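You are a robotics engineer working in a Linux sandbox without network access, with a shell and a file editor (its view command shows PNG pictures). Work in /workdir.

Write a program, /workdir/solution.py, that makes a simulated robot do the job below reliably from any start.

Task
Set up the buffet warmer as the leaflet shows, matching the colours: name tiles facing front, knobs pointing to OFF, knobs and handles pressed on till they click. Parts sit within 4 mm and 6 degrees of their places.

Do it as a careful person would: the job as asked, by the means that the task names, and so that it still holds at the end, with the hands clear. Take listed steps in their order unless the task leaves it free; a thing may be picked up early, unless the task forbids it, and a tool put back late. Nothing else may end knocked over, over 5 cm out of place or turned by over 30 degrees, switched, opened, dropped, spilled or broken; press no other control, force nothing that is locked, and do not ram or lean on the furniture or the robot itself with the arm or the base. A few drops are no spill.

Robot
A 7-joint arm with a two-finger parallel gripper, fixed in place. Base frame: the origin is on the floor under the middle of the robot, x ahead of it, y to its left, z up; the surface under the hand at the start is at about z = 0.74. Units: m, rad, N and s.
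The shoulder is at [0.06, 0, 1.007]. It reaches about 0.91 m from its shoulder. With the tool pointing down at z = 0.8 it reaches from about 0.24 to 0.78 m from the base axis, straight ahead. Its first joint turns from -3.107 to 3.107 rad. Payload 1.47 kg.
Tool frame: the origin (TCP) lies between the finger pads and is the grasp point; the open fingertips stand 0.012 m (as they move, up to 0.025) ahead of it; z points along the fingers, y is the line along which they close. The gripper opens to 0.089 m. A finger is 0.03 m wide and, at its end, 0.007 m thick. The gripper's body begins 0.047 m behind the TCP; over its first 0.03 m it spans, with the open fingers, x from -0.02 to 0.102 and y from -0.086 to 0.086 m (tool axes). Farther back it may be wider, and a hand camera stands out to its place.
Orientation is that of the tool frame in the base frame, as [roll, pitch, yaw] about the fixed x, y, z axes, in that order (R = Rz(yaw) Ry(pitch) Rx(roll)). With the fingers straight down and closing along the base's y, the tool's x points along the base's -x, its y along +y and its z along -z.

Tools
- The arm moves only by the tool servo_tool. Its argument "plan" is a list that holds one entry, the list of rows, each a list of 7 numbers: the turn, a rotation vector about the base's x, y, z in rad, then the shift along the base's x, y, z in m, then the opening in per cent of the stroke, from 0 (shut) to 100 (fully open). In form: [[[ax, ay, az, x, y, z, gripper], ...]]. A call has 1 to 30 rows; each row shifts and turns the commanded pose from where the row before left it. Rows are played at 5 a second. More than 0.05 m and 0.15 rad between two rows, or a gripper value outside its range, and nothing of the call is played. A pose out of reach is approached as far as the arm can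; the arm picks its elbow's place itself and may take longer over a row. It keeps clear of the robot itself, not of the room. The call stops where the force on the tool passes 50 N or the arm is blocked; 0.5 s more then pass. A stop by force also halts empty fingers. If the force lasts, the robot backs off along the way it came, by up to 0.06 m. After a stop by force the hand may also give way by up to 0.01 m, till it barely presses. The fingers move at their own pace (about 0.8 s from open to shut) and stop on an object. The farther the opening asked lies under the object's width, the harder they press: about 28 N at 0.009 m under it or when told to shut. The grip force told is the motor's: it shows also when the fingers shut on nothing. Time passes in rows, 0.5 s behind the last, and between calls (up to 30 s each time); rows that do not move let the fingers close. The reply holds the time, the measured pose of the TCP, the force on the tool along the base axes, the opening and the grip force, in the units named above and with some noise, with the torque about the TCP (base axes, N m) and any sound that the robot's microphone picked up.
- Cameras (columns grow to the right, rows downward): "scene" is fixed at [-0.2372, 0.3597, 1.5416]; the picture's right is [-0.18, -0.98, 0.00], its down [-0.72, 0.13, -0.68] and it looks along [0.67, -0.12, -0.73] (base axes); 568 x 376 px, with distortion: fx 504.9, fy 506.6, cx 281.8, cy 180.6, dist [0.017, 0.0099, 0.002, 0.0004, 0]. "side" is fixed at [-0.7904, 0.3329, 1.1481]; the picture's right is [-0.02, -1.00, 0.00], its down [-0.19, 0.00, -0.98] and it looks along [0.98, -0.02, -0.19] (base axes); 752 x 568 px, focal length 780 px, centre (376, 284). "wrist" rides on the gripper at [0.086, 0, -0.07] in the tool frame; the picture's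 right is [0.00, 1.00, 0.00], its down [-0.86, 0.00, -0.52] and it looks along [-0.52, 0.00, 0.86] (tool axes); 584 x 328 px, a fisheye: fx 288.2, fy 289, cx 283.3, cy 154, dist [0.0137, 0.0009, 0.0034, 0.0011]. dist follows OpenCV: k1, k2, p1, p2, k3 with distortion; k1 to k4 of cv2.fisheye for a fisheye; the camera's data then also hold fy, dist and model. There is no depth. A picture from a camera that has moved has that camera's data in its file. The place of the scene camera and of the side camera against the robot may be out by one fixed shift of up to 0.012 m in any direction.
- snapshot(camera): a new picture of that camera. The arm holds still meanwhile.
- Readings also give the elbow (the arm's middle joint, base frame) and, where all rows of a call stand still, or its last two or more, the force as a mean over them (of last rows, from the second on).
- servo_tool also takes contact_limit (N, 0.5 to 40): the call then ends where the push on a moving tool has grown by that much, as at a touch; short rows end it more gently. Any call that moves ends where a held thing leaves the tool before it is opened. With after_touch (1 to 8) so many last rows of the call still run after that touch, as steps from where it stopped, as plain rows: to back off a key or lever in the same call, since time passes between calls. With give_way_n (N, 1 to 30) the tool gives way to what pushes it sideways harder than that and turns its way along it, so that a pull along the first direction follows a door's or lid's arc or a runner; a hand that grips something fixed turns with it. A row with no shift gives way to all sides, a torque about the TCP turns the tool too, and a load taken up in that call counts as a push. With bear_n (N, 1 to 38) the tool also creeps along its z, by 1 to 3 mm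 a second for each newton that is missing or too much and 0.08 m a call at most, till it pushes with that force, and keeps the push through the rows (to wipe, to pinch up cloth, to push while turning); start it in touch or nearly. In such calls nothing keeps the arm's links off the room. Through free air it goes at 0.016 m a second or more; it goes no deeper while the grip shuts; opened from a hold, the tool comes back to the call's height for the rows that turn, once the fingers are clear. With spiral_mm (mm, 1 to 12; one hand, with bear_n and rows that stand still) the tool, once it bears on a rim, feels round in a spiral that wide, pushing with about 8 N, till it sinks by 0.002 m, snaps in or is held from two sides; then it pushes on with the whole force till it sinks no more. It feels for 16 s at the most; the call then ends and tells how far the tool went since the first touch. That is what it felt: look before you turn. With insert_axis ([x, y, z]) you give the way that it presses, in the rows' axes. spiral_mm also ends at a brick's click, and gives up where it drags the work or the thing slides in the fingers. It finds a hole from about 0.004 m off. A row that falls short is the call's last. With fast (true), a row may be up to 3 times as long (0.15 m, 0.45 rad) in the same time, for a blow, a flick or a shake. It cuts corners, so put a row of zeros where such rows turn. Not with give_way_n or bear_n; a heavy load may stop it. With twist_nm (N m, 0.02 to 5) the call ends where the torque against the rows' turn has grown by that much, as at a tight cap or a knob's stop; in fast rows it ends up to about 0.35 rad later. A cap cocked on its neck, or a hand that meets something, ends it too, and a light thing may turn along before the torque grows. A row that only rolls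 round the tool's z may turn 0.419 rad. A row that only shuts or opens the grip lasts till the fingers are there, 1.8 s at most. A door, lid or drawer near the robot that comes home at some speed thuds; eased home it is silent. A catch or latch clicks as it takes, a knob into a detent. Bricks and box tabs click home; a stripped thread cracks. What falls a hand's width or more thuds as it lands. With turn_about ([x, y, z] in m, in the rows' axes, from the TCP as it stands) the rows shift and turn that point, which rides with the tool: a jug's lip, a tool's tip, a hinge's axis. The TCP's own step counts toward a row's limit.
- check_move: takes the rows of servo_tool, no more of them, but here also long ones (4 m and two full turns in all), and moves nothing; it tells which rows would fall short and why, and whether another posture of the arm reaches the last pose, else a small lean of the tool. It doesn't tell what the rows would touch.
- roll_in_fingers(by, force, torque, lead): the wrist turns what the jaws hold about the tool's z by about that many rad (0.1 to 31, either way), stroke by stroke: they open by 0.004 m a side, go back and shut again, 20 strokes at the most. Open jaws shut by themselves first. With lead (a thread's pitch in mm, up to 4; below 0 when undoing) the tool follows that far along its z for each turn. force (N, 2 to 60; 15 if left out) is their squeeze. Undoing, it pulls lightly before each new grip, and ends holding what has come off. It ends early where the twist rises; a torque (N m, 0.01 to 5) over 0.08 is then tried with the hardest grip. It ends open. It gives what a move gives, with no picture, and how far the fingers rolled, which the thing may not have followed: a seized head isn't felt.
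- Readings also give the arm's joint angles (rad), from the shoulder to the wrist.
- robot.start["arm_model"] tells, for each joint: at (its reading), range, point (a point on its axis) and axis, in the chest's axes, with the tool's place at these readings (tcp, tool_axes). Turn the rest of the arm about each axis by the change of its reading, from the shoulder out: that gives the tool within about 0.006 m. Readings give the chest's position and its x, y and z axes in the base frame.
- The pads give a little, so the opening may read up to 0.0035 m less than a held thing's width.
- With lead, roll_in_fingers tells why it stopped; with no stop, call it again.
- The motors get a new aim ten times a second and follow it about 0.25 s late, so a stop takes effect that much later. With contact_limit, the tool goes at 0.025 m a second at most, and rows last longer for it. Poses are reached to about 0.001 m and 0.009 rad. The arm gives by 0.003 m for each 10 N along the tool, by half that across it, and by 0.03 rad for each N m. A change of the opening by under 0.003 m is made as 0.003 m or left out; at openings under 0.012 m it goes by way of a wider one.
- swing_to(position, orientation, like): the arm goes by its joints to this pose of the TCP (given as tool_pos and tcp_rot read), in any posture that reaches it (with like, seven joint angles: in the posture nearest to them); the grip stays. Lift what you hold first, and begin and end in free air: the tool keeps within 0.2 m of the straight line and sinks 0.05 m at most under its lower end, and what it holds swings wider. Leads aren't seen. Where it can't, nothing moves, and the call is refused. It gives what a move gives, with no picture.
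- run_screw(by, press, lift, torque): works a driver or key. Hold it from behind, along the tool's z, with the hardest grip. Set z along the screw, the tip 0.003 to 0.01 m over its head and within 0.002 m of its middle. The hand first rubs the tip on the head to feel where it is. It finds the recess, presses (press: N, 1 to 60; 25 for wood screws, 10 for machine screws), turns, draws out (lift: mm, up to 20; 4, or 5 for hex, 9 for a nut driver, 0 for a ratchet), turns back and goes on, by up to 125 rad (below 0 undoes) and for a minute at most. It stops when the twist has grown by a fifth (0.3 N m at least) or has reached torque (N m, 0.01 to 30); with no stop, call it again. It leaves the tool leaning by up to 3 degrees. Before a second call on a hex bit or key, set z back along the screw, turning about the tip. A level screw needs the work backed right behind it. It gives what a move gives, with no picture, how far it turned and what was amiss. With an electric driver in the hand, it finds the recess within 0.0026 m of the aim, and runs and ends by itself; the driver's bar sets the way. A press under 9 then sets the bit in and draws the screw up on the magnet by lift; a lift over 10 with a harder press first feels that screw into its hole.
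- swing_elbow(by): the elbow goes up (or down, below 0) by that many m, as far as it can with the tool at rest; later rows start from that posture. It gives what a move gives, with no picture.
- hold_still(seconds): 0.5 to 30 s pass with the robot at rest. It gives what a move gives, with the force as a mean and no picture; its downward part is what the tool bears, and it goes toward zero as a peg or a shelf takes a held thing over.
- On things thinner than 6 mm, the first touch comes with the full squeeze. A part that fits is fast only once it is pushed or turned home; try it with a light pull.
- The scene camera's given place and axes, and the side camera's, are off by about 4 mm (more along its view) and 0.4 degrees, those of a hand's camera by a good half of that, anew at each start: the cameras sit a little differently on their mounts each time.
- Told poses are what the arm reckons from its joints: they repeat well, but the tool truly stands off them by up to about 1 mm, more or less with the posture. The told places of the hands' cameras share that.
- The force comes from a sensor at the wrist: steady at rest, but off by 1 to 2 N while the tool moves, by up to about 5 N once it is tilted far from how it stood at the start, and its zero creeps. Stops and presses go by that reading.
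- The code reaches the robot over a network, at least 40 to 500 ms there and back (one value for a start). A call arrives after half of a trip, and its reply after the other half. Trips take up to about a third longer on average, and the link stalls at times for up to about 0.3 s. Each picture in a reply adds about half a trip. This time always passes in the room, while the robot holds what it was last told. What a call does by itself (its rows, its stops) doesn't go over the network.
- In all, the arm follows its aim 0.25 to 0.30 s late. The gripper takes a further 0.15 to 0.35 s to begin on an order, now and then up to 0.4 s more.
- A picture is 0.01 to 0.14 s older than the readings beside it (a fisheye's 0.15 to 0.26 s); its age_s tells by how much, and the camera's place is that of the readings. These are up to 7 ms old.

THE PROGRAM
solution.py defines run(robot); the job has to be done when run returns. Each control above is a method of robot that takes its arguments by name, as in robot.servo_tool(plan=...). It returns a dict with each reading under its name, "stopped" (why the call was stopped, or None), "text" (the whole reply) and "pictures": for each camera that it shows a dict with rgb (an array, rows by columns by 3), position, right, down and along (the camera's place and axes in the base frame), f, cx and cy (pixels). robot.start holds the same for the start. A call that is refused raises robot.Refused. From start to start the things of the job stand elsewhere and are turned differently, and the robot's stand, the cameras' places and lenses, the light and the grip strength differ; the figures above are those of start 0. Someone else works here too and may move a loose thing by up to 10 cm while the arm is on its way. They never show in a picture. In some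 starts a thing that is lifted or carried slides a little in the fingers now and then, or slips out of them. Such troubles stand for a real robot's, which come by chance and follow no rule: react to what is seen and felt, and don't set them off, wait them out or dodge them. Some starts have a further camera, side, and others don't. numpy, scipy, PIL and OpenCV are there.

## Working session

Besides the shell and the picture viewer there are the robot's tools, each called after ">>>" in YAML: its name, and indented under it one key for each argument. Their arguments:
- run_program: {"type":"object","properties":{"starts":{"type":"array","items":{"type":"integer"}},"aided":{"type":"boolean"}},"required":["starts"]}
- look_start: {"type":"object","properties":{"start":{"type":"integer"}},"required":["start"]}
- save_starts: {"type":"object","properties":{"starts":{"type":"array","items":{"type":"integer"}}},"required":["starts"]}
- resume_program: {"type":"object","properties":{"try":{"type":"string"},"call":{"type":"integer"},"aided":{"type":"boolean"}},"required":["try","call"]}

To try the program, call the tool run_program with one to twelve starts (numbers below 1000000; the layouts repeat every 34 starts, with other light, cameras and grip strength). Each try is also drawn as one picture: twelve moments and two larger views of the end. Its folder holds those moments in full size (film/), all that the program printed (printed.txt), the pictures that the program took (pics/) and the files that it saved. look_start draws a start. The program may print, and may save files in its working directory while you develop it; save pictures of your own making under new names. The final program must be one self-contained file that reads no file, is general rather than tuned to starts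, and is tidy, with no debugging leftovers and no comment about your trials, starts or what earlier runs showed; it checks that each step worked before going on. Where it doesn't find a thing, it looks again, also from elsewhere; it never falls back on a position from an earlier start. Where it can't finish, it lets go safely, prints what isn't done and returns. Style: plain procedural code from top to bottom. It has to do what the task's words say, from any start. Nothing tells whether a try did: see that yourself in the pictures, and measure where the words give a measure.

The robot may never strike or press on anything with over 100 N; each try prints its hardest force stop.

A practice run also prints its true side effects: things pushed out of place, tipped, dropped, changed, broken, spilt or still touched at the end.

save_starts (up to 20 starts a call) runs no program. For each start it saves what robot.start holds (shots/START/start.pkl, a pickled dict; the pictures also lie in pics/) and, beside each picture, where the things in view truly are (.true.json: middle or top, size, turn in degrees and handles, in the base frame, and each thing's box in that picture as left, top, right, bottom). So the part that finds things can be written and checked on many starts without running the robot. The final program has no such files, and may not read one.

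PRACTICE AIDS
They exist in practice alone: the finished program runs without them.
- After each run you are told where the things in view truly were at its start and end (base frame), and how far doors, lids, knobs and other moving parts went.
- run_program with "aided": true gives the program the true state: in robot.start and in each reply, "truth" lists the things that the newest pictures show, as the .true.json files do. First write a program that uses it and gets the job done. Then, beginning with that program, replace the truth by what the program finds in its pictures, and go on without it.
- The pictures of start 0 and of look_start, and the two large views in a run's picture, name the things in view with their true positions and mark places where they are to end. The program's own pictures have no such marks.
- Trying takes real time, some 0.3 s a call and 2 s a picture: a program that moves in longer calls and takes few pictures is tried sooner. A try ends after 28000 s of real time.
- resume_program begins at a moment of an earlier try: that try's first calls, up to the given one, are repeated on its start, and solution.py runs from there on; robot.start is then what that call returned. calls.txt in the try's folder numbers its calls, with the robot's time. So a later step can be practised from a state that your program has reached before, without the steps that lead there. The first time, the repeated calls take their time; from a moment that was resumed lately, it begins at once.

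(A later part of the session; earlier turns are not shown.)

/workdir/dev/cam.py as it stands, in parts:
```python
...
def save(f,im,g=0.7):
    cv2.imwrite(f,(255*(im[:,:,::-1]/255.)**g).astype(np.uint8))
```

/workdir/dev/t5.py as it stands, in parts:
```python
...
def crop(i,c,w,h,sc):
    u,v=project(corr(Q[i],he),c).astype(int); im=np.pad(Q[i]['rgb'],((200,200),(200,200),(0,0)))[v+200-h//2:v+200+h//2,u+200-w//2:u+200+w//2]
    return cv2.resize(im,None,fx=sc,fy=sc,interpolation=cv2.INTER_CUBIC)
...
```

```bash
cd /workdir; cat src/b_arm.py
```

```text
# ---------------------------------------------------------------- kinematics

def load_arm(start):
    model, chest = start["arm_model"], np.array(start["chest position"])
    axes = np.array(model["tool_axes"])
    S.arm = SimpleNamespace(at=np.array(model["at"]), axes=unit(np.array(model["axis"])),
                            points=np.array(model["point"]) + chest,
                            tool=frame(model["tcp"] + chest, axes[2], axes[0]),
                            low=np.array(model["range"])[:, 0] + 0.08, high=np.array(model["range"])[:, 1] - 0.08)
    S.arm.low[3] = 0.62  # the arm is at full stretch a little below this elbow angle
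    S.arm.low[4], S.arm.high[4] = -2.0, 2.0  # a flipped wrist sweeps widely when it turns back
    S.shoulder = S.arm.points[0]
    S.arm.twists = np.zeros((7, 4, 4))
    S.arm.twists[:, :3, :3] = np.cross(np.eye(3), S.arm.axes[:, None])
    S.arm.twists[:, :3, 3] = np.cross(S.arm.points, S.arm.axes)


def forward(q):
    """Tool poses, joint points and joint axes for rows of joint angles."""
    angles, twists = (q - S.arm.at)[..., None, None], S.arm.twists
    links = np.eye(4) + np.sin(angles) * twists + (1 - np.cos(angles)) * (twists @ twists)
    for k in range(1, 7):
        links[:, k] = links[:, k - 1] @ links[:, k]
    points = (links[..., :3, :3] @ S.arm.points[..., None])[..., 0] + links[..., :3, 3]
    return links[:, 6] @ S.arm.tool, points, (links[..., :3, :3] @ S.arm.axes[..., None])[..., 0]


def inverse(goals, q, relax=0):
    """Joint angles for the goal poses, found from q on, and whether they reach them.

    For the first `relax` rounds the posture also drifts to one with the elbow up and the wrist unrolled.
    """
    q, free = np.array(q, float), np.ones((len(q), 7), bool)
    low, high = np.minimum(S.arm.low, q if relax == 0 else np.inf), np.maximum(S.arm.high, q if relax == 0 else -np.inf)
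    for k in range(relax + 14):
        T, points, axes = forward(q)
        R = goals[:, :3, :3] @ T[:, :3, :3].transpose(0, 2, 1)
        sine = R[:, (2, 0, 1), (1, 2, 0)] - R[:, (1, 2, 0), (2, 0, 1)] + 1e-9
        angle = np.arctan2(np.linalg.norm(sine, axis=1), np.trace(R, axis1=1, axis2=2) - 1)
        error = np.hstack([goals[:, :3, 3] - T[:, :3, 3], 0.3 * angle[:, None] * unit(sine)])
        if k >= relax and abs(error).max() < 2e-5:
            break
        J = np.concatenate([np.cross(axes, T[:, None, :3, 3] - points), 0.3 * axes], 2) * free[..., None]
        drift = -q * [0, 0, 0.3, 0, 0.1, 0, 0] * (k < relax)
        drift[:, 6] -= np.sign(q[:, 6]) * np.maximum(abs(q[:, 6]) - 2.4, 0) * (k < relax)
        missing = error - np.einsum("nij,ni->nj", J, drift)
        damped = J.transpose(0, 2, 1) @ J + (1e-3 if k < relax / 2 else 2e-5) * np.eye(6)
        step = drift + (J @ np.linalg.solve(damped, missing[..., None]))[..., 0]
        q += step / np.maximum(abs(step).max(1, keepdims=True) / 0.35, 1)
        free = (low <= q) & (q <= high) | (relax > 0)  # a joint at its end leaves the next round to the others
        q = np.clip(q, low, high)
    return q, np.linalg.norm(error, axis=1) < 0.0005


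def strain(q):
    """How awkward postures are: elbow aside or stretched or folded, wrist rolled, joints near their ends."""
    near_end = np.maximum(0.35 - np.minimum(q - S.arm.low, S.arm.high - q), 0).sum(-1)
    return (0.5 * q[..., 2] ** 2 + 0.4 * q[..., 4] ** 2 + 0.08 * q[..., 6] ** 2 + 4 * near_end
            + 3 * np.maximum(0.25 - q[..., 5], 0) + 4 * np.maximum(-0.7 - q[..., 1], 0)
            + 4 * np.maximum(q[..., 3] - 2.7, 0))


def postures(goals):
    """The easiest posture for each goal pose, and its strain (infinite where the pose is out of reach)."""
    goals = np.array(goals)
    offset = goals[:, :3, 3] - 0.2 * goals[:, :3, 2] - S.shoulder
    bearing = np.arctan2(offset[:, 1], offset[:, 0])
    roll = (bearing - np.arctan2(goals[:, 1, 1], goals[:, 0, 1]) + np.pi / 2) % (2 * np.pi) - np.pi
    seeds = []
    for bend, aside in ((1.0, 0), (-0.7, 0), (1.0, -0.6), (1.0, 0.6)):
        seed = np.tile([0, 0.2, aside, 1.9, 0, bend, 0], (len(goals), 1))
        seed[:, 0], seed[:, 6] = bearing - aside, roll if aside == 0 else np.where(abs(roll) > 2.4, 4 * aside, roll)
        seeds.append(seed)
    q, reached = inverse(np.tile(goals, (len(seeds), 1, 1)), np.vstack(seeds), relax=30)
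    cost = np.where(reached, strain(q), np.inf).reshape(len(seeds), -1)
    best, each = cost.argmin(0), np.arange(len(goals))
    return q.reshape(len(seeds), -1, 7)[best, each], cost[best, each]


def follow(q, goal):
    """The postures along the straight way from posture q to a goal pose, or None if the arm cannot follow it."""
    start = forward(q[None])[0][0]
    step, turn = difference(start, goal)
    count = int(max(np.linalg.norm(step) / 0.025, np.linalg.norm(turn) / 0.2)) + 1
    way = [q]
    for k in range(1, count + 1):
        after, reached = inverse(between(start, goal, k / count)[None], way[-1][None])
        if not reached[0] or abs(after[0] - way[-1]).max() > 0.6:
            return None
        way.append(after[0])
    return np.array(way)


# ---------------------------------------------------------------- clearance

def box_points(centre, half, spacing):
    """Points all over the faces of a box."""
    axes = [np.linspace(-h, h, int(np.ceil(2 * h / spacing)) + 1) for h in half]
    grid = np.stack(np.meshgrid(*axes), -1).reshape(-1, 3)
    return grid[(abs(grid) >= np.array(half) - 1e-9).any(1)] + centre


def fingertip(gap):
    """How far the fingertips stand ahead of the TCP at an opening."""
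    return np.sqrt(0.055 ** 2 - (gap / 2 - 0.009) ** 2) - 0.030


def finger_boxes(gap):
    """(centre, half sizes) of the pads, finger backs, finger joints and knuckles in the tool frame."""
    tip, boxes = fingertip(gap), []
    span = np.interp(gap, (0, 0.027, 0.049, STROKE), (0.052, 0.064, 0.072, 0.086))
    back = np.interp(gap, (0, 0.027, 0.049, STROKE), (0.042, 0.048, 0.056, 0.072))
    for side in (-1, 1):
        joint = np.array([0, side * (gap / 2 + 0.011), tip - 0.05])
        knuckle = np.array([0, side * (span - 0.008), -back])
        boxes += [((0, side * (gap / 2 + 0.0035), tip - 0.02), (0.0155, 0.0035, 0.02)),
                  ((0, side * (gap / 2 + 0.0105), tip - 0.025), (0.009, 0.0035, 0.015)),
                  (joint, (0.0155, 0.0075, 0.009)), ((joint + knuckle) / 2, (0.009, 0.011, 0.009)),
                  (knuckle, (0.009, 0.008, 0.008))]
    return boxes


@lru_cache(maxsize=64)
def hand_points(gap):
    """Points over the hand in the tool frame, and the room that each should have around it."""
    body = [((0.007, 0, -0.064), (0.027, 0.052, 0.018)), ((0, 0, -0.13), (0.036, 0.052, 0.048)),
            ((-0.043, 0, -0.099), (0.013, 0.026, 0.019)), ((0.091, 0, -0.083), (0.017, 0.014, 0.017))]
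    fingers = np.vstack([box_points(centre, half, 0.011) for centre, half in finger_boxes(gap)])
    body = np.vstack([box_points(centre, half, 0.015) for centre, half in body])
    return np.vstack([fingers, body]), np.r_[np.zeros(len(fingers)), np.full(len(body), 0.002)]


def part_points(kind):
    """Points over a part, in its own frame."""
    clouds = []
    for form, centre, half in SHAPES[kind]:
        points = box_points((0, 0, 0), half, 12)
        if form == "disc":
            points[:, :2] /= np.maximum(np.hypot(points[:, :1], points[:, 1:2]) / half[0], 1)
        clouds.append((points + centre) / 1000)
    return np.vstack(clouds)


def core_points(kind):
    return np.array([centre for _, centre, _ in SHAPES[kind]]) / 1000


def middle(part):
    points = carry(part.pose, part_points(part.kind))
    return (points.min(0) + points.max(0)) / 2


def solids(bodies):
    """Arrays that describe the solids of some bodies, each given as (pose, shapes)."""
    rows = [(where @ pose(np.array(centre) / 1000), np.array(half) / 1000, form == "disc", form == "bowl")
            for where, shapes in bodies for form, centre, half in shapes]
    poses, halves, discs, bowls = (np.array(column) for column in zip(*rows))
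    return SimpleNamespace(poses=poses, halves=halves, discs=discs, bowls=bowls)


def obstacles(*but):
    things = [thing for thing in S.things if not any(thing is other for other in (S.held, *but))]
    room = solids([(thing.pose, shapes_of(thing)) for thing in things])
    room.exact = np.array([thing.kind in ("table", "warmer") for thing in things for _ in shapes_of(thing)])
    return room


def distances(points, room, among=slice(None)):
    """Signed distances from points (columns) to solids (rows)."""
    poses, halves, discs, bowls = room.poses[among], room.halves[among], room.discs[among], room.bowls[among]
    local = (points[None] - poses[:, None, :3, 3]) @ poses[:, :3, :3]
    out = abs(local) - halves[:, None]
    out[discs, :, 0] = np.hypot(local[discs, :, 0], local[discs, :, 1]) - halves[discs, :1]
    squeezed = local[bowls, :, 2] * halves[bowls, :1] / halves[bowls, 2:]
    out[bowls, :, 0] = np.hypot(local[bowls, :, 0], squeezed) - halves[bowls, :1]
    out[discs, :, 1] = out[bowls, :, 2] = -1
    return np.linalg.norm(np.maximum(out, 0), axis=2) + np.minimum(out.max(2), 0)


def clearance(way, room, hand, trust=1):
    """The least room that hand and forearm have in the postures of a way, up to 0.05.

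    The room to the table and the warmer, whose places are well known, counts `trust` times.
    """
    least = 0.05
    for T, joints in zip(*forward(np.atleast_2d(way))[:2]):
        wrist, elbow = joints[4], joints[3]
        arm = [*carry(T, np.array([(0, 0, -0.2), (0, 0, -0.25)])), *(wrist + k * (elbow - wrist) / 4 for k in range(4))]
        for points, pad in ((carry(T, hand[0]), hand[1]), (np.array(arm), [0.045, 0.045, 0.06, 0.065, 0.07, 0.07])):
            centre = (points.max(0) + points.min(0)) / 2
            near = distances(centre[None], room)[:, 0] < np.linalg.norm(points - centre, axis=1).max() + 0.08
            if near.any():
                gaps = (distances(points, room, near) - pad).min(1)
                least = min(least, (gaps * np.where(room.exact[near], trust, 1)).min())
    return least


def hand_and_load():
    points, pad = hand_points(S.gap)
    if S.held is None:
        return points, pad
    load = carry(S.in_hand, part_points(S.held.kind))
    return np.vstack([points, load]), np.r_[pad, np.zeros(len(load))]


# ---------------------------------------------------------------- moving

def note(reply):
    """Keep the readings of a reply."""
    S.tool = pose(reply["tool_pos"], Rotation.from_euler("xyz", reply["tcp_rot"]).as_rotvec())
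    S.joints, S.gap, S.force = np.array(reply["joint angles"]), reply["finger_gap"], np.array(reply["force"])
    S.clicked = S.clicked or "snap" in reply["text"]
    return reply


def play(rows, **options):
    """Play rows of (turn, shift) with the opening last asked for."""
    rows = [[float(value) for value in (*row, S.opening)] for row in rows]
    return note(S.robot.servo_tool(plan=[rows], **options))


def glide(goal, pace=0.03, rest=0, **options):
    """Move the tool straight to a pose, at most `pace` metres a row. Returns the last reply."""
    step, turn = difference(S.tool, goal)
    count = int(max(np.linalg.norm(step) / pace, np.linalg.norm(turn) / 0.12)) + 1
    rows = [np.r_[turn, step] / count] * count + [np.zeros(6)] * rest
    for first in range(0, len(rows), 30):
        reply = play(rows[first:first + 30], **options)
        if reply["stopped"]:
            break
    return reply


def set_gap(gap):
    S.opening = 100 * min(gap / STROKE, 1)
    return play([np.zeros(6)] * 2)


def trace(q):
    """Lead the tool gently along the way that it takes in a swing to a posture. Returns whether the arm follows."""
    for T in forward(np.linspace(S.joints, q, int(abs(q - S.joints).max() / 0.15) + 2))[0][1:]:
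        arrived(glide(T, contact_limit=12))
        if np.linalg.norm(difference(S.tool, T)[0]) > 0.012:
            return False
    return True


def swing(q):
    """Go to a posture by the joints, in stages so short that the robot keeps to that way. Returns whether it got there."""
    stages = np.linspace(S.joints, q, int(abs((q - S.joints) / [1.1, 1.1, 1.1, 1.1, 1.1, 1.1, 2.2]).max()) + 2)[1:]
    for stage, T in zip(stages, forward(stages)[0]):
        try:
            reply = S.robot.swing_to(position=T[:3, 3].tolist(), like=stage.tolist(),
                                     orientation=Rotation.from_matrix(T[:3, :3]).as_euler("xyz").tolist())
        except S.robot.Refused:
            return S.held is not None and trace(q)
        arrived(note(reply))
    return True


def clear_swing(a, b, room, hand):
    return clearance(np.linspace(a, b, int(abs(a - b).max() / 0.08) + 2), room, hand) > 0.028


def lifted(T, q, level, slants, room, hand):
    """A free pose above T at a level, drawn in toward the shoulder if need be, and the posture there, coming from q."""
    rise, least = max(level - T[2, 3], 0), min(clearance(q, room, hand) - 0.002, 0.008)
    inward = unit((S.shoulder - T[:3, 3]) * [1, 1, 0])
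    for slant in slants:
        high = shifted(T, rise * (UP + slant * inward))
        way = follow(q, high)
        if way is not None and clearance(way[-1], room, hand) > 0.03 and clearance(way, room, hand) > least:
            return high, way[-1]
    return None, None


def travel(goal, q):
    """Go to a pose and posture by a way that is clear of everything: straight, or else up, across and down."""
    room, hand = obstacles(), hand_and_load()
    at_ends = min(clearance(S.joints, room, hand), clearance(q, room, hand), 0.02)
    way = follow(S.joints, goal)
    if way is not None and abs(way[-1] - q).max() < 0.35 and clearance(way, room, hand) > at_ends - 0.003:
        return arrived(glide(goal, rest=1))
    levels = TABLE_HEIGHT + np.array([0.12, 0.16, 0.20, 0.24, 0.28, 0.33, 0.38, 0.45])
    for slants, level in product(((0, 0.3, 0.7), (0.7, 0.3, 0, -0.3)), levels):
        (start, up), (_, down) = (lifted(*end, level, slants, room, hand) for end in ((S.tool, S.joints), (goal, q)))
        if up is None or down is None or not clear_swing(up, down, room, hand):
            continue
        if start[2, 3] > S.tool[2, 3] + 0.003:
            arrived(glide(start))
        if clear_swing(S.joints, down, room, hand) and swing(down):
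            return arrived(glide(goal, rest=1))
    raise NoWay("there is no clear way for the arm")


def lose(part, why):
    """Forget a part that is not where it should be, and give up the step; the search for it begins where it last was.

    A rack may have been moved as a whole, so what else is known of it is forgotten too.
    """
    with_it = ((part.kind, True), (part.kind + " rack", False)) if part.racked else ()
    S.things = [thing for thing in S.things if thing is not part and (thing.kind, thing.racked) not in with_it]
    S.held, S.lost = None, part
    raise Failed(why)


def check_grip():
    if S.held is not None:
        S.held.pose = S.tool @ S.in_hand
        S.held.fallen |= S.gap < S.grip.width / 2  # it has turned in the fingers, or left them
        if S.gap < 0.002:
            lose(S.held, "it is not in the fingers")


def arrived(reply):
    check_grip()
    if reply["stopped"]:
        raise Failed("the arm was stopped on its way: " + reply["stopped"])
```

```bash
cd /workdir; python3 -c "
from PIL import Image, ImageDraw
import glob
ds=sorted(glob.glob('runs/036_*'))
for part in range(2):
    M=Image.new('RGB',(1920,1200))
    for i,d in enumerate(ds[part*6:part*6+6]):
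        im=Image.open(d+'/film.png')
        w,h=im.size
        c=im.crop((0,600,640,1000))
        M.paste(c,((i%3)*640,(i//3)*600))
        ImageDraw.Draw(M).text(((i%3)*640+5,(i//3)*600+405),d)
    M.save(f'/tmp/m{part}.png')
"
```

```text
(no output)
```

View /workdir/runs/036_start172/film.png

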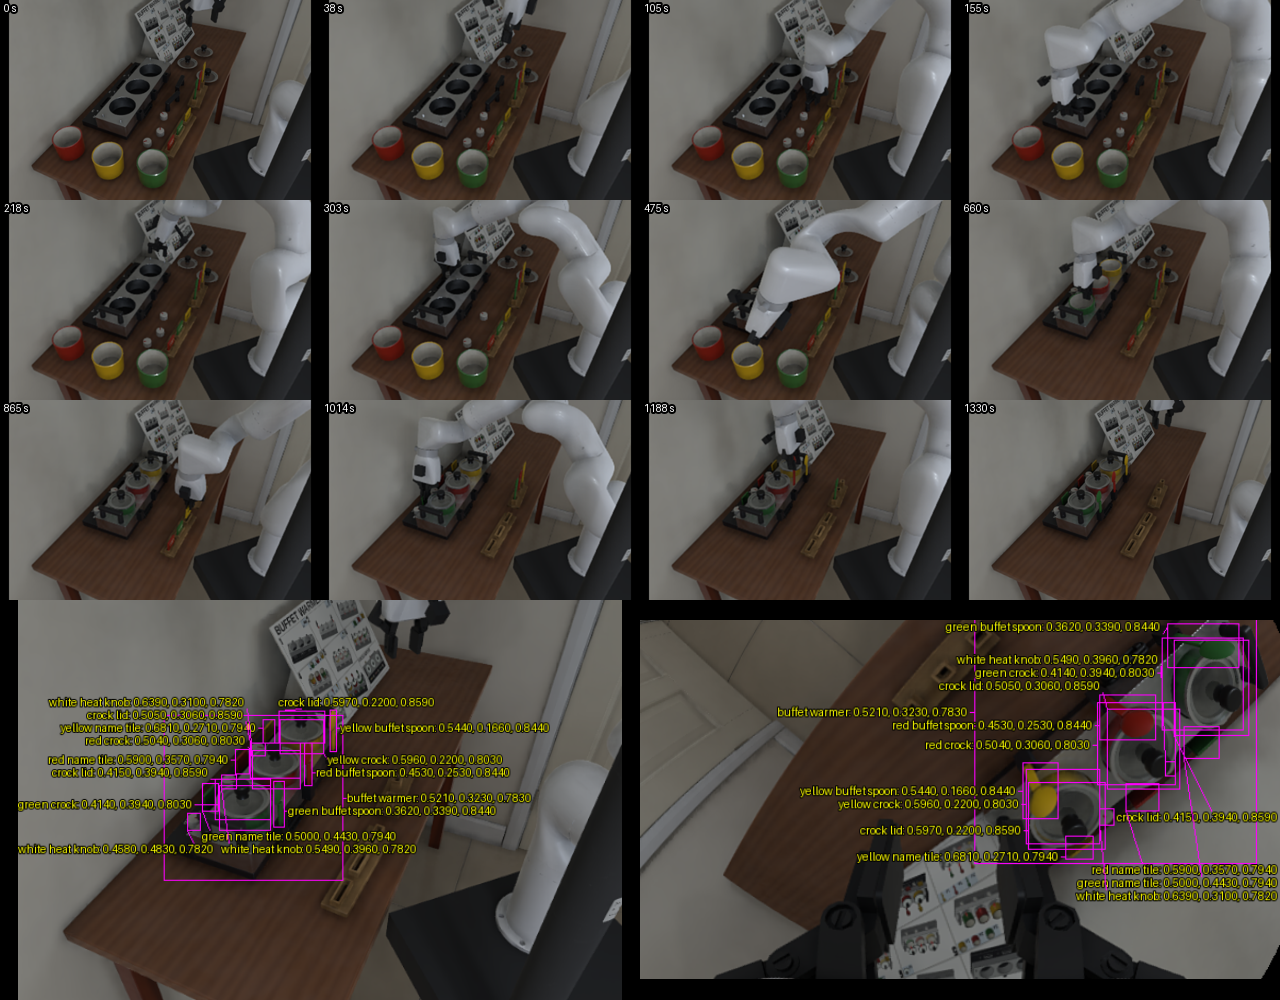

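```bash
cd /workdir; python3 -c "
from PIL import Image, ImageDraw
import glob, numpy as np
ds=sorted(glob.glob('runs/036_*'))
for part in range(2):
    M=Image.new('RGB',(1920,800))
    for i,d in enumerate(ds[part*6:part*6+6]):
        im=Image.open(sorted(glob.glob(d+'/film/*'))[-1]).convert('RGB')
        a=np.array(im)/255.
        a=(a/ max(np.percentile(a,99),0.3)).clip(0,1)**0.7
        im=Image.fromarray((a*255).astype('uint8'))
        M.paste(im,((i%3)*640,(i//3)*400))
        ImageDraw.Draw(M).text(((i%3)*640+5,(i//3)*400+385),d,fill='yellow')
    M.save(f'/tmp/m{part}.png')
"
```

```text
(no output)
```

View /tmp/m0.png

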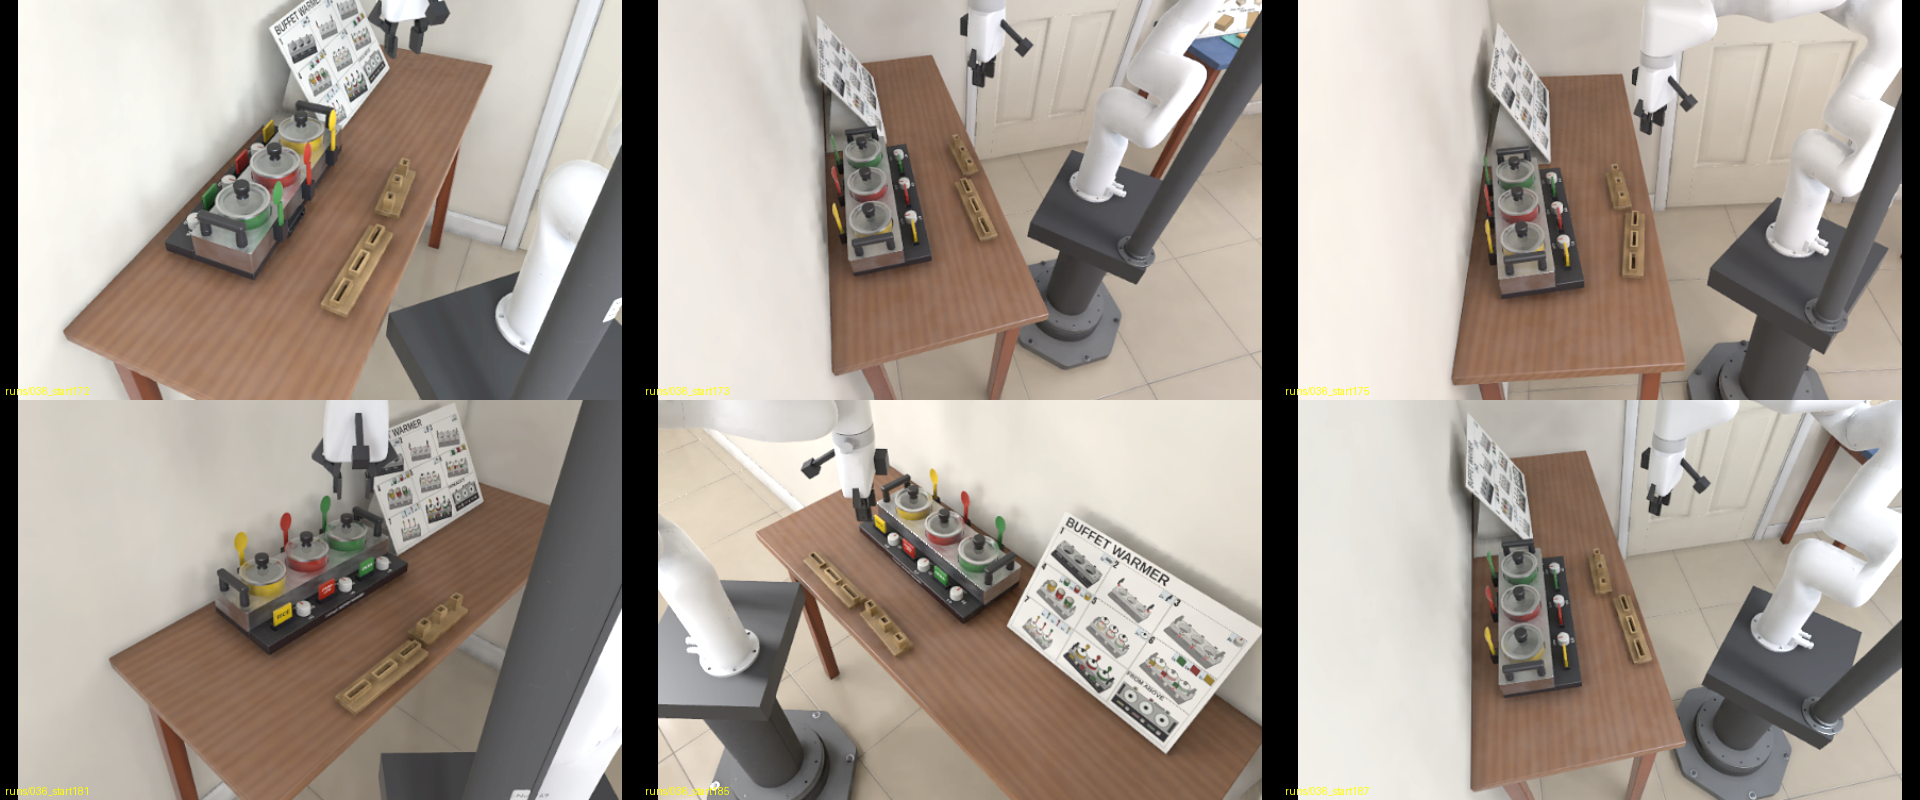

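View /tmp/m1.png

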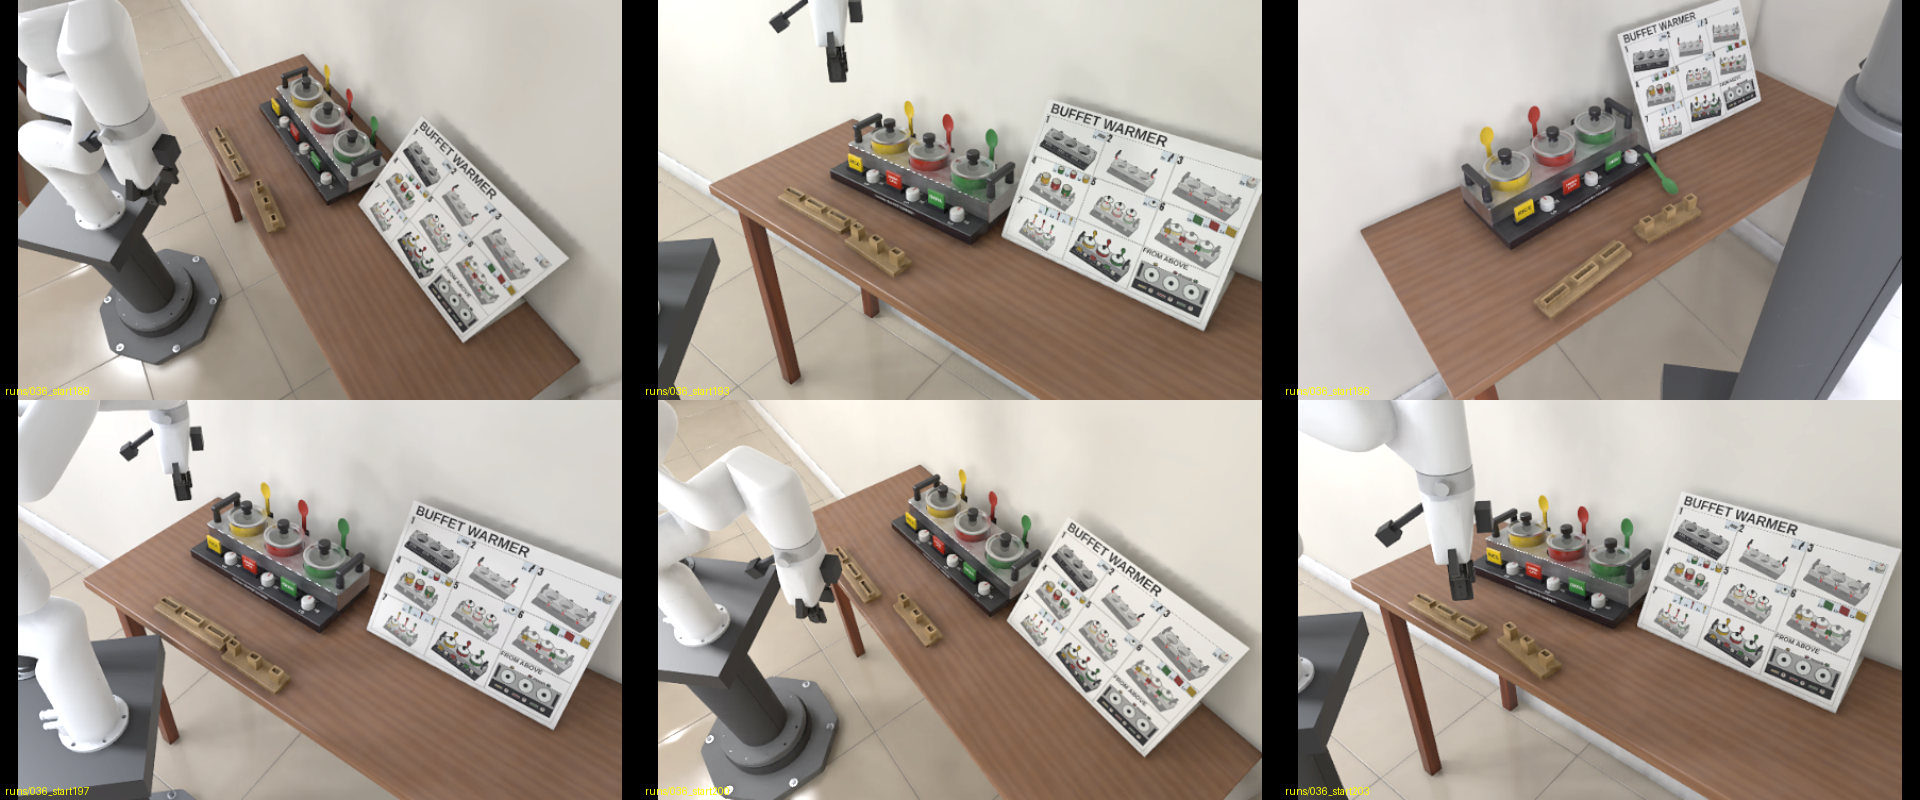

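```bash
cd /workdir; sed -n '505,600p' runs/036_start196/calls.txt | cut -c1-260
```

```text
505 1116.9 s swing_to
506 1118.4 s servo_tool
507 1118.7 s snapshot
508 1120.9 s servo_tool
509 1122.3 s servo_tool
510 1124.3 s swing_to
511 1126.3 s swing_to
512 1128.3 s swing_to
513 1129.6 s servo_tool
514 1129.9 s snapshot
515 1131.7 s servo_tool
516 1133.0 s servo_tool
517 1135.8 s servo_tool
518 1137.0 s servo_tool
519 1138.3 s servo_tool
520 1140.2 s servo_tool
521 1142.2 s servo_tool
522 1144.9 s servo_tool
523 1147.5 s servo_tool
524 1150.7 s servo_tool
525 1153.5 s servo_tool
526 1156.1 s servo_tool
527 1158.7 s servo_tool
528 1161.2 s servo_tool
529 1163.6 s servo_tool
530 1165.7 s servo_tool
531 1167.8 s servo_tool
532 1169.8 s servo_tool
533 1171.6 s servo_tool
534 1174.0 s servo_tool
535 1175.1 s servo_tool
536 1211.9 s servo_tool
537 1218.8 s servo_tool
538 1220.9 s servo_tool
539 1222.6 s servo_tool
540 1224.7 s servo_tool
541 1226.0 s servo_tool
542 1228.2 s swing_to
543 1230.1 s swing_to
544 1232.1 s swing_to
545 1233.4 s servo_tool
```

```bash
cd /workdir; cat src/h_work.py
```

```text
# ---------------------------------------------------------------- taking

def settle(goal):
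    """Go to a pose close by, and take out what is left of the way after that."""
    for _ in range(2):
        step, turn = difference(S.tool, goal)
        if np.linalg.norm(step) > 0.0004 or np.linalg.norm(turn) > 0.004:
            arrived(glide(goal, pace=0.015, rest=1))


def shows(part, view):
    """How well a picture bears out both the ends and the sides of a part. A spoon's thin ends hardly show from above."""
    along = unit(part.pose[:3, 0] * [1, 1, 0])
    ends, sides = borne_out(part, view, (along, -along, np.cross(UP, along), np.cross(along, UP))).reshape(2, 2).mean(1)
    return (ends + sides) / 2 if part.kind == "spoon" else min(ends, sides)


def measure(part, views):
    """Correct the pose of a part at rest by some pictures, the last of which must show it there."""
    shifts = (0, -0.004, 0.004, -0.01, 0.01, -0.016, 0.016) if part.kind == "handle" else (0,)
    starts = [part.pose @ pose((shift, 0, 0)) for shift in shifts]
    best_fit(part, views, starts, (0.004, 0.004, 0, 0, 0, 0.15 * (part.kind in LONG)), (12, 6, 3, 2))
    if shows(part, views[-1]) < 0.15:
        lose(part, "it is not where it was")


def examine(part):
    """Measure a part from close by. Returns the picture."""
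    view = look(middle(part), 0.18, lean=0.6 * (part.kind in LONG and part.pose[2, 2] > 0.9), part=part)
    measure(part, [view])
    if part.kind == "knob" and part.pose[2, 2] > 0.5 and not read_pointer(part, [view]):
        part.fallen = True
        lose(part, "its pointer does not show")
    return view


def withdraw():
    """Open the fingers a little and draw them back."""
    if S.held is not None:
        S.held.pose, S.held = S.tool @ S.in_hand, None
    set_gap(max(S.gap, S.grip.width + PLAY_TO_LET_GO))
    arrived(glide(S.tool @ BACK_OFF, pace=0.015, rest=1))


def is_rack(kind, where):
    return any(np.linalg.norm(rack.pose[:3, 3] - where[:3, 3]) < 0.005 for rack in parts_of(kind + " rack", None))


def take(plan, view):
    """Grip a part that was examined in a picture, and lift it. Returns False, with the hand open, if it is fast."""
    part, start, S.grip = plan.part, plan.stations[0], plan.grip
    hold, planned = np.linalg.inv(part.pose) @ start.tool, part.pose
    set_gap(S.grip.width + PLAY_TO_TAKE)
    travel(start.tool @ BACK_OFF, start.back)
    measure(part, [view, snapshot()])
    if np.linalg.norm(difference(planned, part.pose)[0]) > 0.005:
        raise Failed("it has moved")
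    settle(part.pose @ hold @ pose((0, 0, -0.045)))
    if not glide(part.pose @ hold, contact_limit=6)["stopped"]:
        settle(part.pose @ hold)
    if np.linalg.norm(difference(S.tool, part.pose @ hold)[0]) < 0.003:
        set_gap(0)
    if S.opening > 0 or abs(S.gap - S.grip.width) > 0.004:
        withdraw()
        lose(part, "the fingers did not get hold of it")
    S.held, S.taken_from, S.gripped_gap = part, part.pose, S.gap
    S.in_hand = S.as_gripped = np.linalg.inv(S.grip.tool)
    if part.racked and not is_rack(part.kind, part.pose):
        S.things.append(new_thing(part.kind + " rack", part.pose))
    part.racked = False
    stages = (shifted(S.tool, 0.005 * UP), 0.001), (shifted(S.tool, LIFTS[part.kind] * UP), 0.005)
    stopped = any(glide(goal, pace, contact_limit=9)["stopped"] for goal, pace in stages)
    check_grip()
    if stopped:
        withdraw()
    return not stopped


# ---------------------------------------------------------------- setting down

# For each part: how far under the rim of its seat it sits, its play there, and the turn that its lead-in allows.
FITS = {"handle": (0.0105, 0.0015, 0.02), "knob": (0.0113, 0.0013, 0), "crock": (0.051, 0.003, 0),
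        "lid": (0.0055, 0.0025, 0), "tile": (0.0113, 0.002, 0.05), "spoon": (0.035, 0.002, 0.13)}
BAR = pose((0, 0, 0.04))  # a handle in a slanting grip may roll about its bar
GIVE = 0.00015  # how far the arm gives sideways for each newton
# Where to feel for a seat, in steps of the play: at its middle, on its rim, then all around.
TAPS = [(0, 0), (0, 2.6)] + [(radius * np.cos(angle), radius * np.sin(angle))
                             for radius, count in ((1, 6), (1.9, 12), (2.8, 16))
                             for angle in np.arange(count) * 2 * np.pi / count]
SHALLOW_TAPS = [(0, 0), *TAPS[2:8], (0, 0)]
NUDGES = [(0, 0, 0), (0, 0, 1), (0, 0, -1), (0.5, 0, 0), (-0.5, 0, 0), (0, 0.5, 0), (0, -0.5, 0)]


def measure_in_hand(view):
    """Find out how the held part lies between the fingers now: it may have slid down, or turned."""
    part, slides, supports = S.held, np.arange(-0.002, 0.028, 0.001), []
    ahead = 0.75 if part.kind == "tile" else 0.5  # the fingers' edges pass for the back edge of a tile
    for slide in slides:
        part.pose = shifted(S.tool @ S.as_gripped, -slide * UP)
        support = borne_out(part, view, (S.tool[:3, 2], -S.tool[:3, 2])) @ (ahead, 1 - ahead)
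        supports.append(support - 2 * abs(slide) - 0.05 * (abs(slide) > 0.0015))
    part.pose = shifted(S.tool @ S.as_gripped, -max(slides[np.argmax(supports)], 0) * UP)
    along = np.cross(S.tool[:3, 1], UP)
    pads = frame(carry(S.tool, np.array([0, 0, fingertip(S.gap) - 0.01])), np.cross(along, S.tool[:3, 1]), along)
    rolled = [part.pose @ BAR @ pose(turn=share * S.grip.loose * X) @ np.linalg.inv(BAR)
              for share in (-1.4, 1.4, -2.6, 2.6) if S.grip.loose]
    best_fit(part, [view], [part.pose, *rolled], (0.001, 0, 0.001, S.grip.loose, 0.02, 0), (4, 3, 2), pads)
    S.in_hand = np.linalg.inv(S.tool) @ part.pose


def carry_over(targets):
    """Carry the held part to above one of some poses and measure it there. Returns that pose and the picture."""
    lift = LIFTS[S.held.kind] + HOVER
    hold = SimpleNamespace(tool=np.linalg.inv(S.as_gripped), width=S.grip.width, cost=0)
    plan = plan_stops(S.held, [hold], [(targets, PLAY_TO_LET_GO, lift)])
    if plan is None:
        raise Failed("the hand has no room at its place")
    travel(shifted(plan.stations[0].tool, lift * UP), plan.stations[0].above)
    view = snapshot()
    measure_in_hand(view)
    return plan.stations[0].part, view


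def touch_down(tool):
    """Bring the tool over a pose and lower it gently till the held part rests on something."""
    settle(shifted(tool, (S.tool[2, 3] - tool[2, 3]) * UP))
    height = np.inf
    while S.tool[2, 3] < height - 0.0007:
        height = S.tool[2, 3]
        glide(shifted(S.tool, (tool[2, 3] - 0.03 - height) * UP), pace=0.001, contact_limit=2.5)
    check_grip()


def tries_at(goal):
    """The tool poses that bring the held part to a pose. Narrowed jaws tell of a twist, but not which way it goes."""
    twist = np.arccos(min(S.gap / S.gripped_gap, 1)) * (S.held.kind == "spoon")
    return [goal @ spin(turn) @ np.linalg.inv(S.in_hand) for turn in ((twist, -twist, 0) if twist > 0.14 else (0,))]


def lower_into(seat):
    """Lower the held part into a seat, feeling around for it where it lands on the rim, and finely in its lead-in.

    A part that has slid in the fingers touches early. So it counts as in only when it is well under the least
    height that the rim can have, or under a height at which it has touched before.
    A lid's seat is shallow: where one round of touches finds nothing lower, it goes back to the middle.
    """
    depth, slack, turn = FITS[S.held.kind]
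    level, across = (seat @ np.linalg.inv(S.as_gripped))[2, 3], frame((0, 0, 0), UP, np.cross(S.tool[:3, 1], UP))
    room, hand, shallow = obstacles(), hand_points(S.grip.width), S.held.kind == "lid"
    taps, pending, touches, rim, deepest = list(SHALLOW_TAPS if shallow else TAPS), [], [], depth, np.inf
    while len(touches) < 60 and (pending or taps):
        pending = pending or tries_at(shifted(seat, carry(across, slack * np.array([*taps.pop(0), 0]))))
        tool = pending.pop(0)
        way = follow(S.joints, shifted(tool, depth * UP))
        if touches and (way is None or clearance(way[-1], room, hand) < 0.001):
            continue
        touch_down(tool)
        height = S.tool[2, 3] - level
        if height < rim - depth / 2 or (shallow and not taps):
            return
        rim = max(rim, height)
        touches.append((height, S.tool @ S.in_hand))
        lowest, spot = min(touches, key=lambda touch: touch[0])
        if lowest < min(rim - 0.001, deepest - 0.0005) and not shallow:
            deepest, spot[2, 3] = lowest, seat[2, 3]
            pending = [spot @ pose((slack * x, slack * y, 0), turn * twist * UP) @ np.linalg.inv(S.in_hand)
                       for x, y, twist in NUDGES if turn or not twist]
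        clear = rim if len(touches) > 1 else max(rim, min(height, 0.026) + depth)
        arrived(glide(shifted(S.tool, (clear + 0.004 - height) * UP), rest=1))
    raise Failed("it does not go into its seat")


def press(forces):
    """Press down ever harder till there is a click or the fingers slide, easing off any sideways push."""
    start, zero, ease = S.tool[2, 3], S.force, np.zeros(6)
    for force in forces:
        play([ease / 2] * 2 + [np.zeros(6)] * 4, bear_n=force, insert_axis=[0, 0, -1])
        if S.clicked or S.tool[2, 3] < start - 0.005:
            break
        ease[3:5] = GIVE * (S.force - zero)[:2]
    if force > 5:
        play([np.zeros(6)] * 4, bear_n=2, insert_axis=[0, 0, -1])


def press_on_top(part):
    """Press a part home with the shut fingers."""
    set_gap(0)
    start, top = S.tool, part.pose[:3, 3] + 2 * (middle(part) - part.pose[:3, 3])
    edge = carry(S.tool, np.r_[np.clip(-10 * S.tool[2, :2], -1, 1) * (0.015, 0.007), fingertip(0)])
    settle(shifted(start, top - edge + 0.02 * UP))
    glide(shifted(start, top - edge - 0.005 * UP), pace=0.002, contact_limit=3)
    press((10, 16, 22, 28, 36))
    arrived(glide(shifted(S.tool, 0.02 * UP)))
    arrived(glide(start, rest=1))


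def as_seen(seat, view):
    """Where a seat on the warmer is by a picture from close by, as far as that picture can be trusted."""
    known = S.warmer.pose
    support = fit(S.warmer, [view], (0.0015, 0.0015, 0.0005, 0, 0, 0.003), (6, 3, 2))
    seen = between(known, S.warmer.pose, ramp(support, 0.5, 0.75))
    S.warmer.pose = between(known, seen, 0.3)
    return seen @ np.linalg.inv(known) @ seat


def over_crock(seat):
    """A lid's seat, moved toward where the crock under it was seen to stand: a crock has some play in its well."""
    crock = min((thing for thing in S.things if thing.kind == "crock" and thing.place is not None),
                key=lambda crock: np.linalg.norm(middle(crock) - seat[:3, 3]))
    return shifted(seat, difference(S.warmer.pose @ crock.place, crock.pose)[0] * [0.7, 0.7, 0])


def is_at(part, seat):
    """Whether a part is in a seat, straight and all the way down."""
    if part.kind in LONG:
        straight = np.linalg.norm(difference(seat, part.pose)[1]) < np.radians(5)
    else:
        straight = seat[:3, 2] @ part.pose[:3, 2] > np.cos(np.radians(2.5))
    return straight and np.linalg.norm(middle(part) - middle(new_thing(part.kind, seat))) < 0.0034


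def check_seat(part, seat, views):
    """Make sure that a part sits right in a seat: by some pictures or, in doubt, by a look from all sides."""
    angles, rise = {"crock": ((), 0), "lid": ((-0.06, 0.06), 0.003)}.get(part.kind, ((-0.11, 0.11, -0.24, 0.24), 0))
    support = best_fit(part, views, [seat] + [seat @ pose(rise * UP, angle * way) for angle in angles for way in (X, Y)],
                       (0.002, 0.002, 0.002, 0.04, 0.04, 0.06 * (part.kind in LONG)), (8, 4, 2), seat)
    part.fallen |= support < 0.33 or not is_at(part, seat)
    if part.fallen and not locate(part, seat):
        lose(part, "it is not in its place")
    if not is_at(part, seat):
        raise Failed("it does not sit right")
    part.fallen = False


def turn_to_off(knob, seat):
    """Read the pointer of the knob that was just let go of, and turn the knob on its shaft till it points to OFF."""
    view = snapshot()
    for _ in range(4):
        knob.pose = seat
        fit(knob, [view], (0.002, 0.002, 0, 0, 0, 0), (6, 3, 2))
        wanted = knob.pose
        if not read_pointer(knob, [view]):
            view = look(middle(knob), 0.18, part=knob)
            continue
        if np.linalg.norm(difference(wanted, knob.pose)[1]) < np.radians(2.5):
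            return
        plan = plan_stops(knob, GRIPS["knob"], [([knob.pose], PLAY_TO_LET_GO, 0), ([wanted], PLAY_TO_LET_GO, 0)])
        if plan is None:
            break
        S.grip = plan.grip
        travel(plan.stations[0].tool @ BACK_OFF, plan.stations[0].back)
        if not glide(plan.stations[0].tool, contact_limit=6)["stopped"]:
            set_gap(0)
            turn = difference(knob.pose, wanted)[1]
            count = int(np.linalg.norm(turn) / 0.02) + 1
            play([np.r_[turn / count, 0, 0, 0]] * count + [np.zeros(6)] * 2,
                 turn_about=(middle(knob) - S.tool[:3, 3]).tolist())
        withdraw()
        view = snapshot()
    raise Failed("it does not point to OFF")


def put(place):
    """Set the held part into its place on the warmer and check that it sits there."""
    part = S.held
    seat = as_seen(*carry_over(same_poses(part.kind, S.warmer.pose @ place)))
    S.clicked = False
    lower_into(over_crock(seat) if part.kind == "lid" else seat)
    press((8, 13, 17, 21, 25) if part.kind in CLICKING else (5,))
    withdraw()
    part.pose = seat
    if part.kind in CLICKING and not S.clicked:
        press_on_top(part)
        if not S.clicked:
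            raise Failed("it does not click")
    if part.kind not in CLICKING:
        check_seat(part, seat, [look(middle(part), 0.2, 0.7, part=part) if part.kind == "spoon" else snapshot()])


def set_down(spots):
    """Set the held part down in one of some poses: in a rack or on a level surface."""
    part, (spot, _) = S.held, carry_over(spots)
    if is_rack(part.kind, spot):
        lower_into(spot)
    else:
        touch_down(spot @ np.linalg.inv(S.in_hand))
    withdraw()
    part.pose = spot
    part.fallen |= spot[2, 2] < 0.99
    if part.fallen and not locate(part):
        lose(part, "it is not where it was set down")


def put_back():
    set_down(same_poses(S.held.kind, S.taken_from))


def put_down_here():
    S.held.fallen = True
    glide(shifted(S.tool, (TABLE_HEIGHT - S.tool[2, 3]) * UP), pace=0.005, contact_limit=4)
    withdraw()


def let_go():
    """Put down what the hand holds: back where it was taken or, failing that, on whatever is under it."""
    for put_down in (put_back, put_down_here):
        try:
            if S.held is not None:
                put_down()
        except (Failed, S.robot.Refused) as why:
            print(f"putting down: {why}")


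def turn_over(part, view, targets):
    """Take a part that no grip can bring to its targets, and set it down in a better pose."""
    plan = plan_stopover(part, targets)
    if plan is None:
        part.fallen = True
        lose(part, "no grip reaches both it and its place")
    try:
        if not take(plan, view):
            raise Failed("it does not come free")
        set_down([plan.stations[1].part])
    except Failed:
        let_go()
        raise


# ---------------------------------------------------------------- the job

SEATS = {"knob": (30, -95, 32), "crock": (0, 0, 25), "lid": (0, 0, 95.5), "tile": (-27, -95, 32), "spoon": (0, 74, 40)}


def steps(order):
    """The kind, colour and place (in the warmer's frame) of each part, in the leaflet's order."""
    jobs = [("handle", None, pose((x, 0, 0.076), (0, 0, np.pi / 2))) for x in (-0.2, 0.2)]
    for kind, seat in SEATS.items():
        jobs += [(kind, colour if kind in ("crock", "tile", "spoon") else None, pose(np.add(seat, (x, 0, 0)) / 1000))
                 for x, colour in zip(WELLS, order)]
    return jobs


def loose_parts(kind, colour):
    return [part for part in parts_of(kind, colour) if part.place is None]


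def is_near(part, target):
    return np.linalg.norm(part.pose[:3, 3] - target[:3, 3]) < 0.02


def effort(part, targets):
    """A part that is at the targets comes first, then one that is in the way or on its side, then the easiest to bring."""
    if is_near(part, targets[0]):
        return -2
    plan = plan_direct(part, targets)
    if (part.fallen or part.pose[2, 2] < 0.5) and (plan or plan_stopover(part, targets)):
        return -1
    return plan.cost if plan else np.inf


def fetch(kind, colour, place):
    """Pick up a part for a place, and return it. One that proves to be in that place already stays where it is."""
    seat = S.warmer.pose @ place
    targets, loose = same_poses(kind, seat), loose_parts(kind, colour)
    part = min(loose, key=lambda part: effort(part, targets)) if len(loose) > 1 else loose[0]
    if kind not in CLICKING and is_at(part, seat):
        return part
    for _ in range(5):
        view = examine(part)
        plan, there = plan_direct(part, targets), is_near(part, seat)
        if plan is None:
            turn_over(part, view, targets)
        elif take(plan, view) or (there and kind in CLICKING):
            return part
        else:
            raise Failed("it does not come free")
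    raise Failed("it cannot be turned upright")


def do_step(kind, colour, place):
    """Bring a part to its place, starting over after a mishap."""
    carried = 0
    for _ in range(7):
        try:
            if carried and S.lost is None:
                check_warmer()
            if S.held is not None and carried > 1:
                S.grip.cost += 1
                let_go()
            if S.lost is not None:
                search(S.lost)
            if not loose_parts(kind, colour):
                search(new_thing(kind, S.table_top.pose, colour))
            part, carried = (S.held, carried + 1) if S.held else (fetch(kind, colour, place), 1)
            if S.held is not None:
                put(place)
            if kind == "knob":
                turn_to_off(part, S.warmer.pose @ place)
            part.place = place
            return
        except Failed as why:
            print(f"{name(kind, colour)}: {why}")
    raise Failed(f"{name(kind, colour)} cannot be put in its place")


def filled(place):
    return any(part.place is place for part in S.things)


def inspect():
    """Look over the lids, tiles and spoons on the warmer; those that do not sit right count as loose again."""
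    from_robot = (0.9, np.pi) if S.warmer.pose[:3, 1] @ S.back > 0 else (-0.6, 0)
    at_tiles = [((x, -0.09, 0.07), 0.21, *from_robot) for x in (-0.11, 0.06)]
    from_above = [((x, 0.02, 0.08), 0.27, 0.2, 0) for x in (0.1, -0.1)]
    views = []
    for spot, *how in at_tiles + from_above:
        with suppress(NoWay):
            views.append(look(carry(S.warmer.pose, np.array(spot)), *how, way=S.warmer.pose[:3, 1]))
    for part in [part for part in S.things if part.place is not None and part.kind in ("lid", "tile", "spoon")]:
        try:
            check_seat(part, S.warmer.pose @ part.place, views)
        except Failed as why:
            print(f"{name(part.kind, part.colour)}: {why}")
            part.place = None


def run(robot):
    jobs, views = steps(COLOURS), begin(robot)
    home = S.tool, S.joints
    try:
        learn_parts(learn_scene(views))
        jobs[:2] = sorted(jobs[:2], key=lambda job: np.linalg.norm((S.warmer.pose @ job[2])[:2, 3]))  # the nearer end first
        for _ in range(3):
            for kind, colour, place in jobs:
                if not filled(place):
                    do_step(kind, colour, place)
            inspect()
            if all(filled(place) for _, _, place in jobs):
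                break
    except (Failed, robot.Refused) as why:
        print(f"stopped: {why}")
        let_go()
    with suppress(Failed, robot.Refused):
        travel(*home)
    missing = [name(kind, colour) for kind, colour, place in jobs if not filled(place)]
    print("not done: " + ", ".join(missing) if missing else "the warmer is set up")
```

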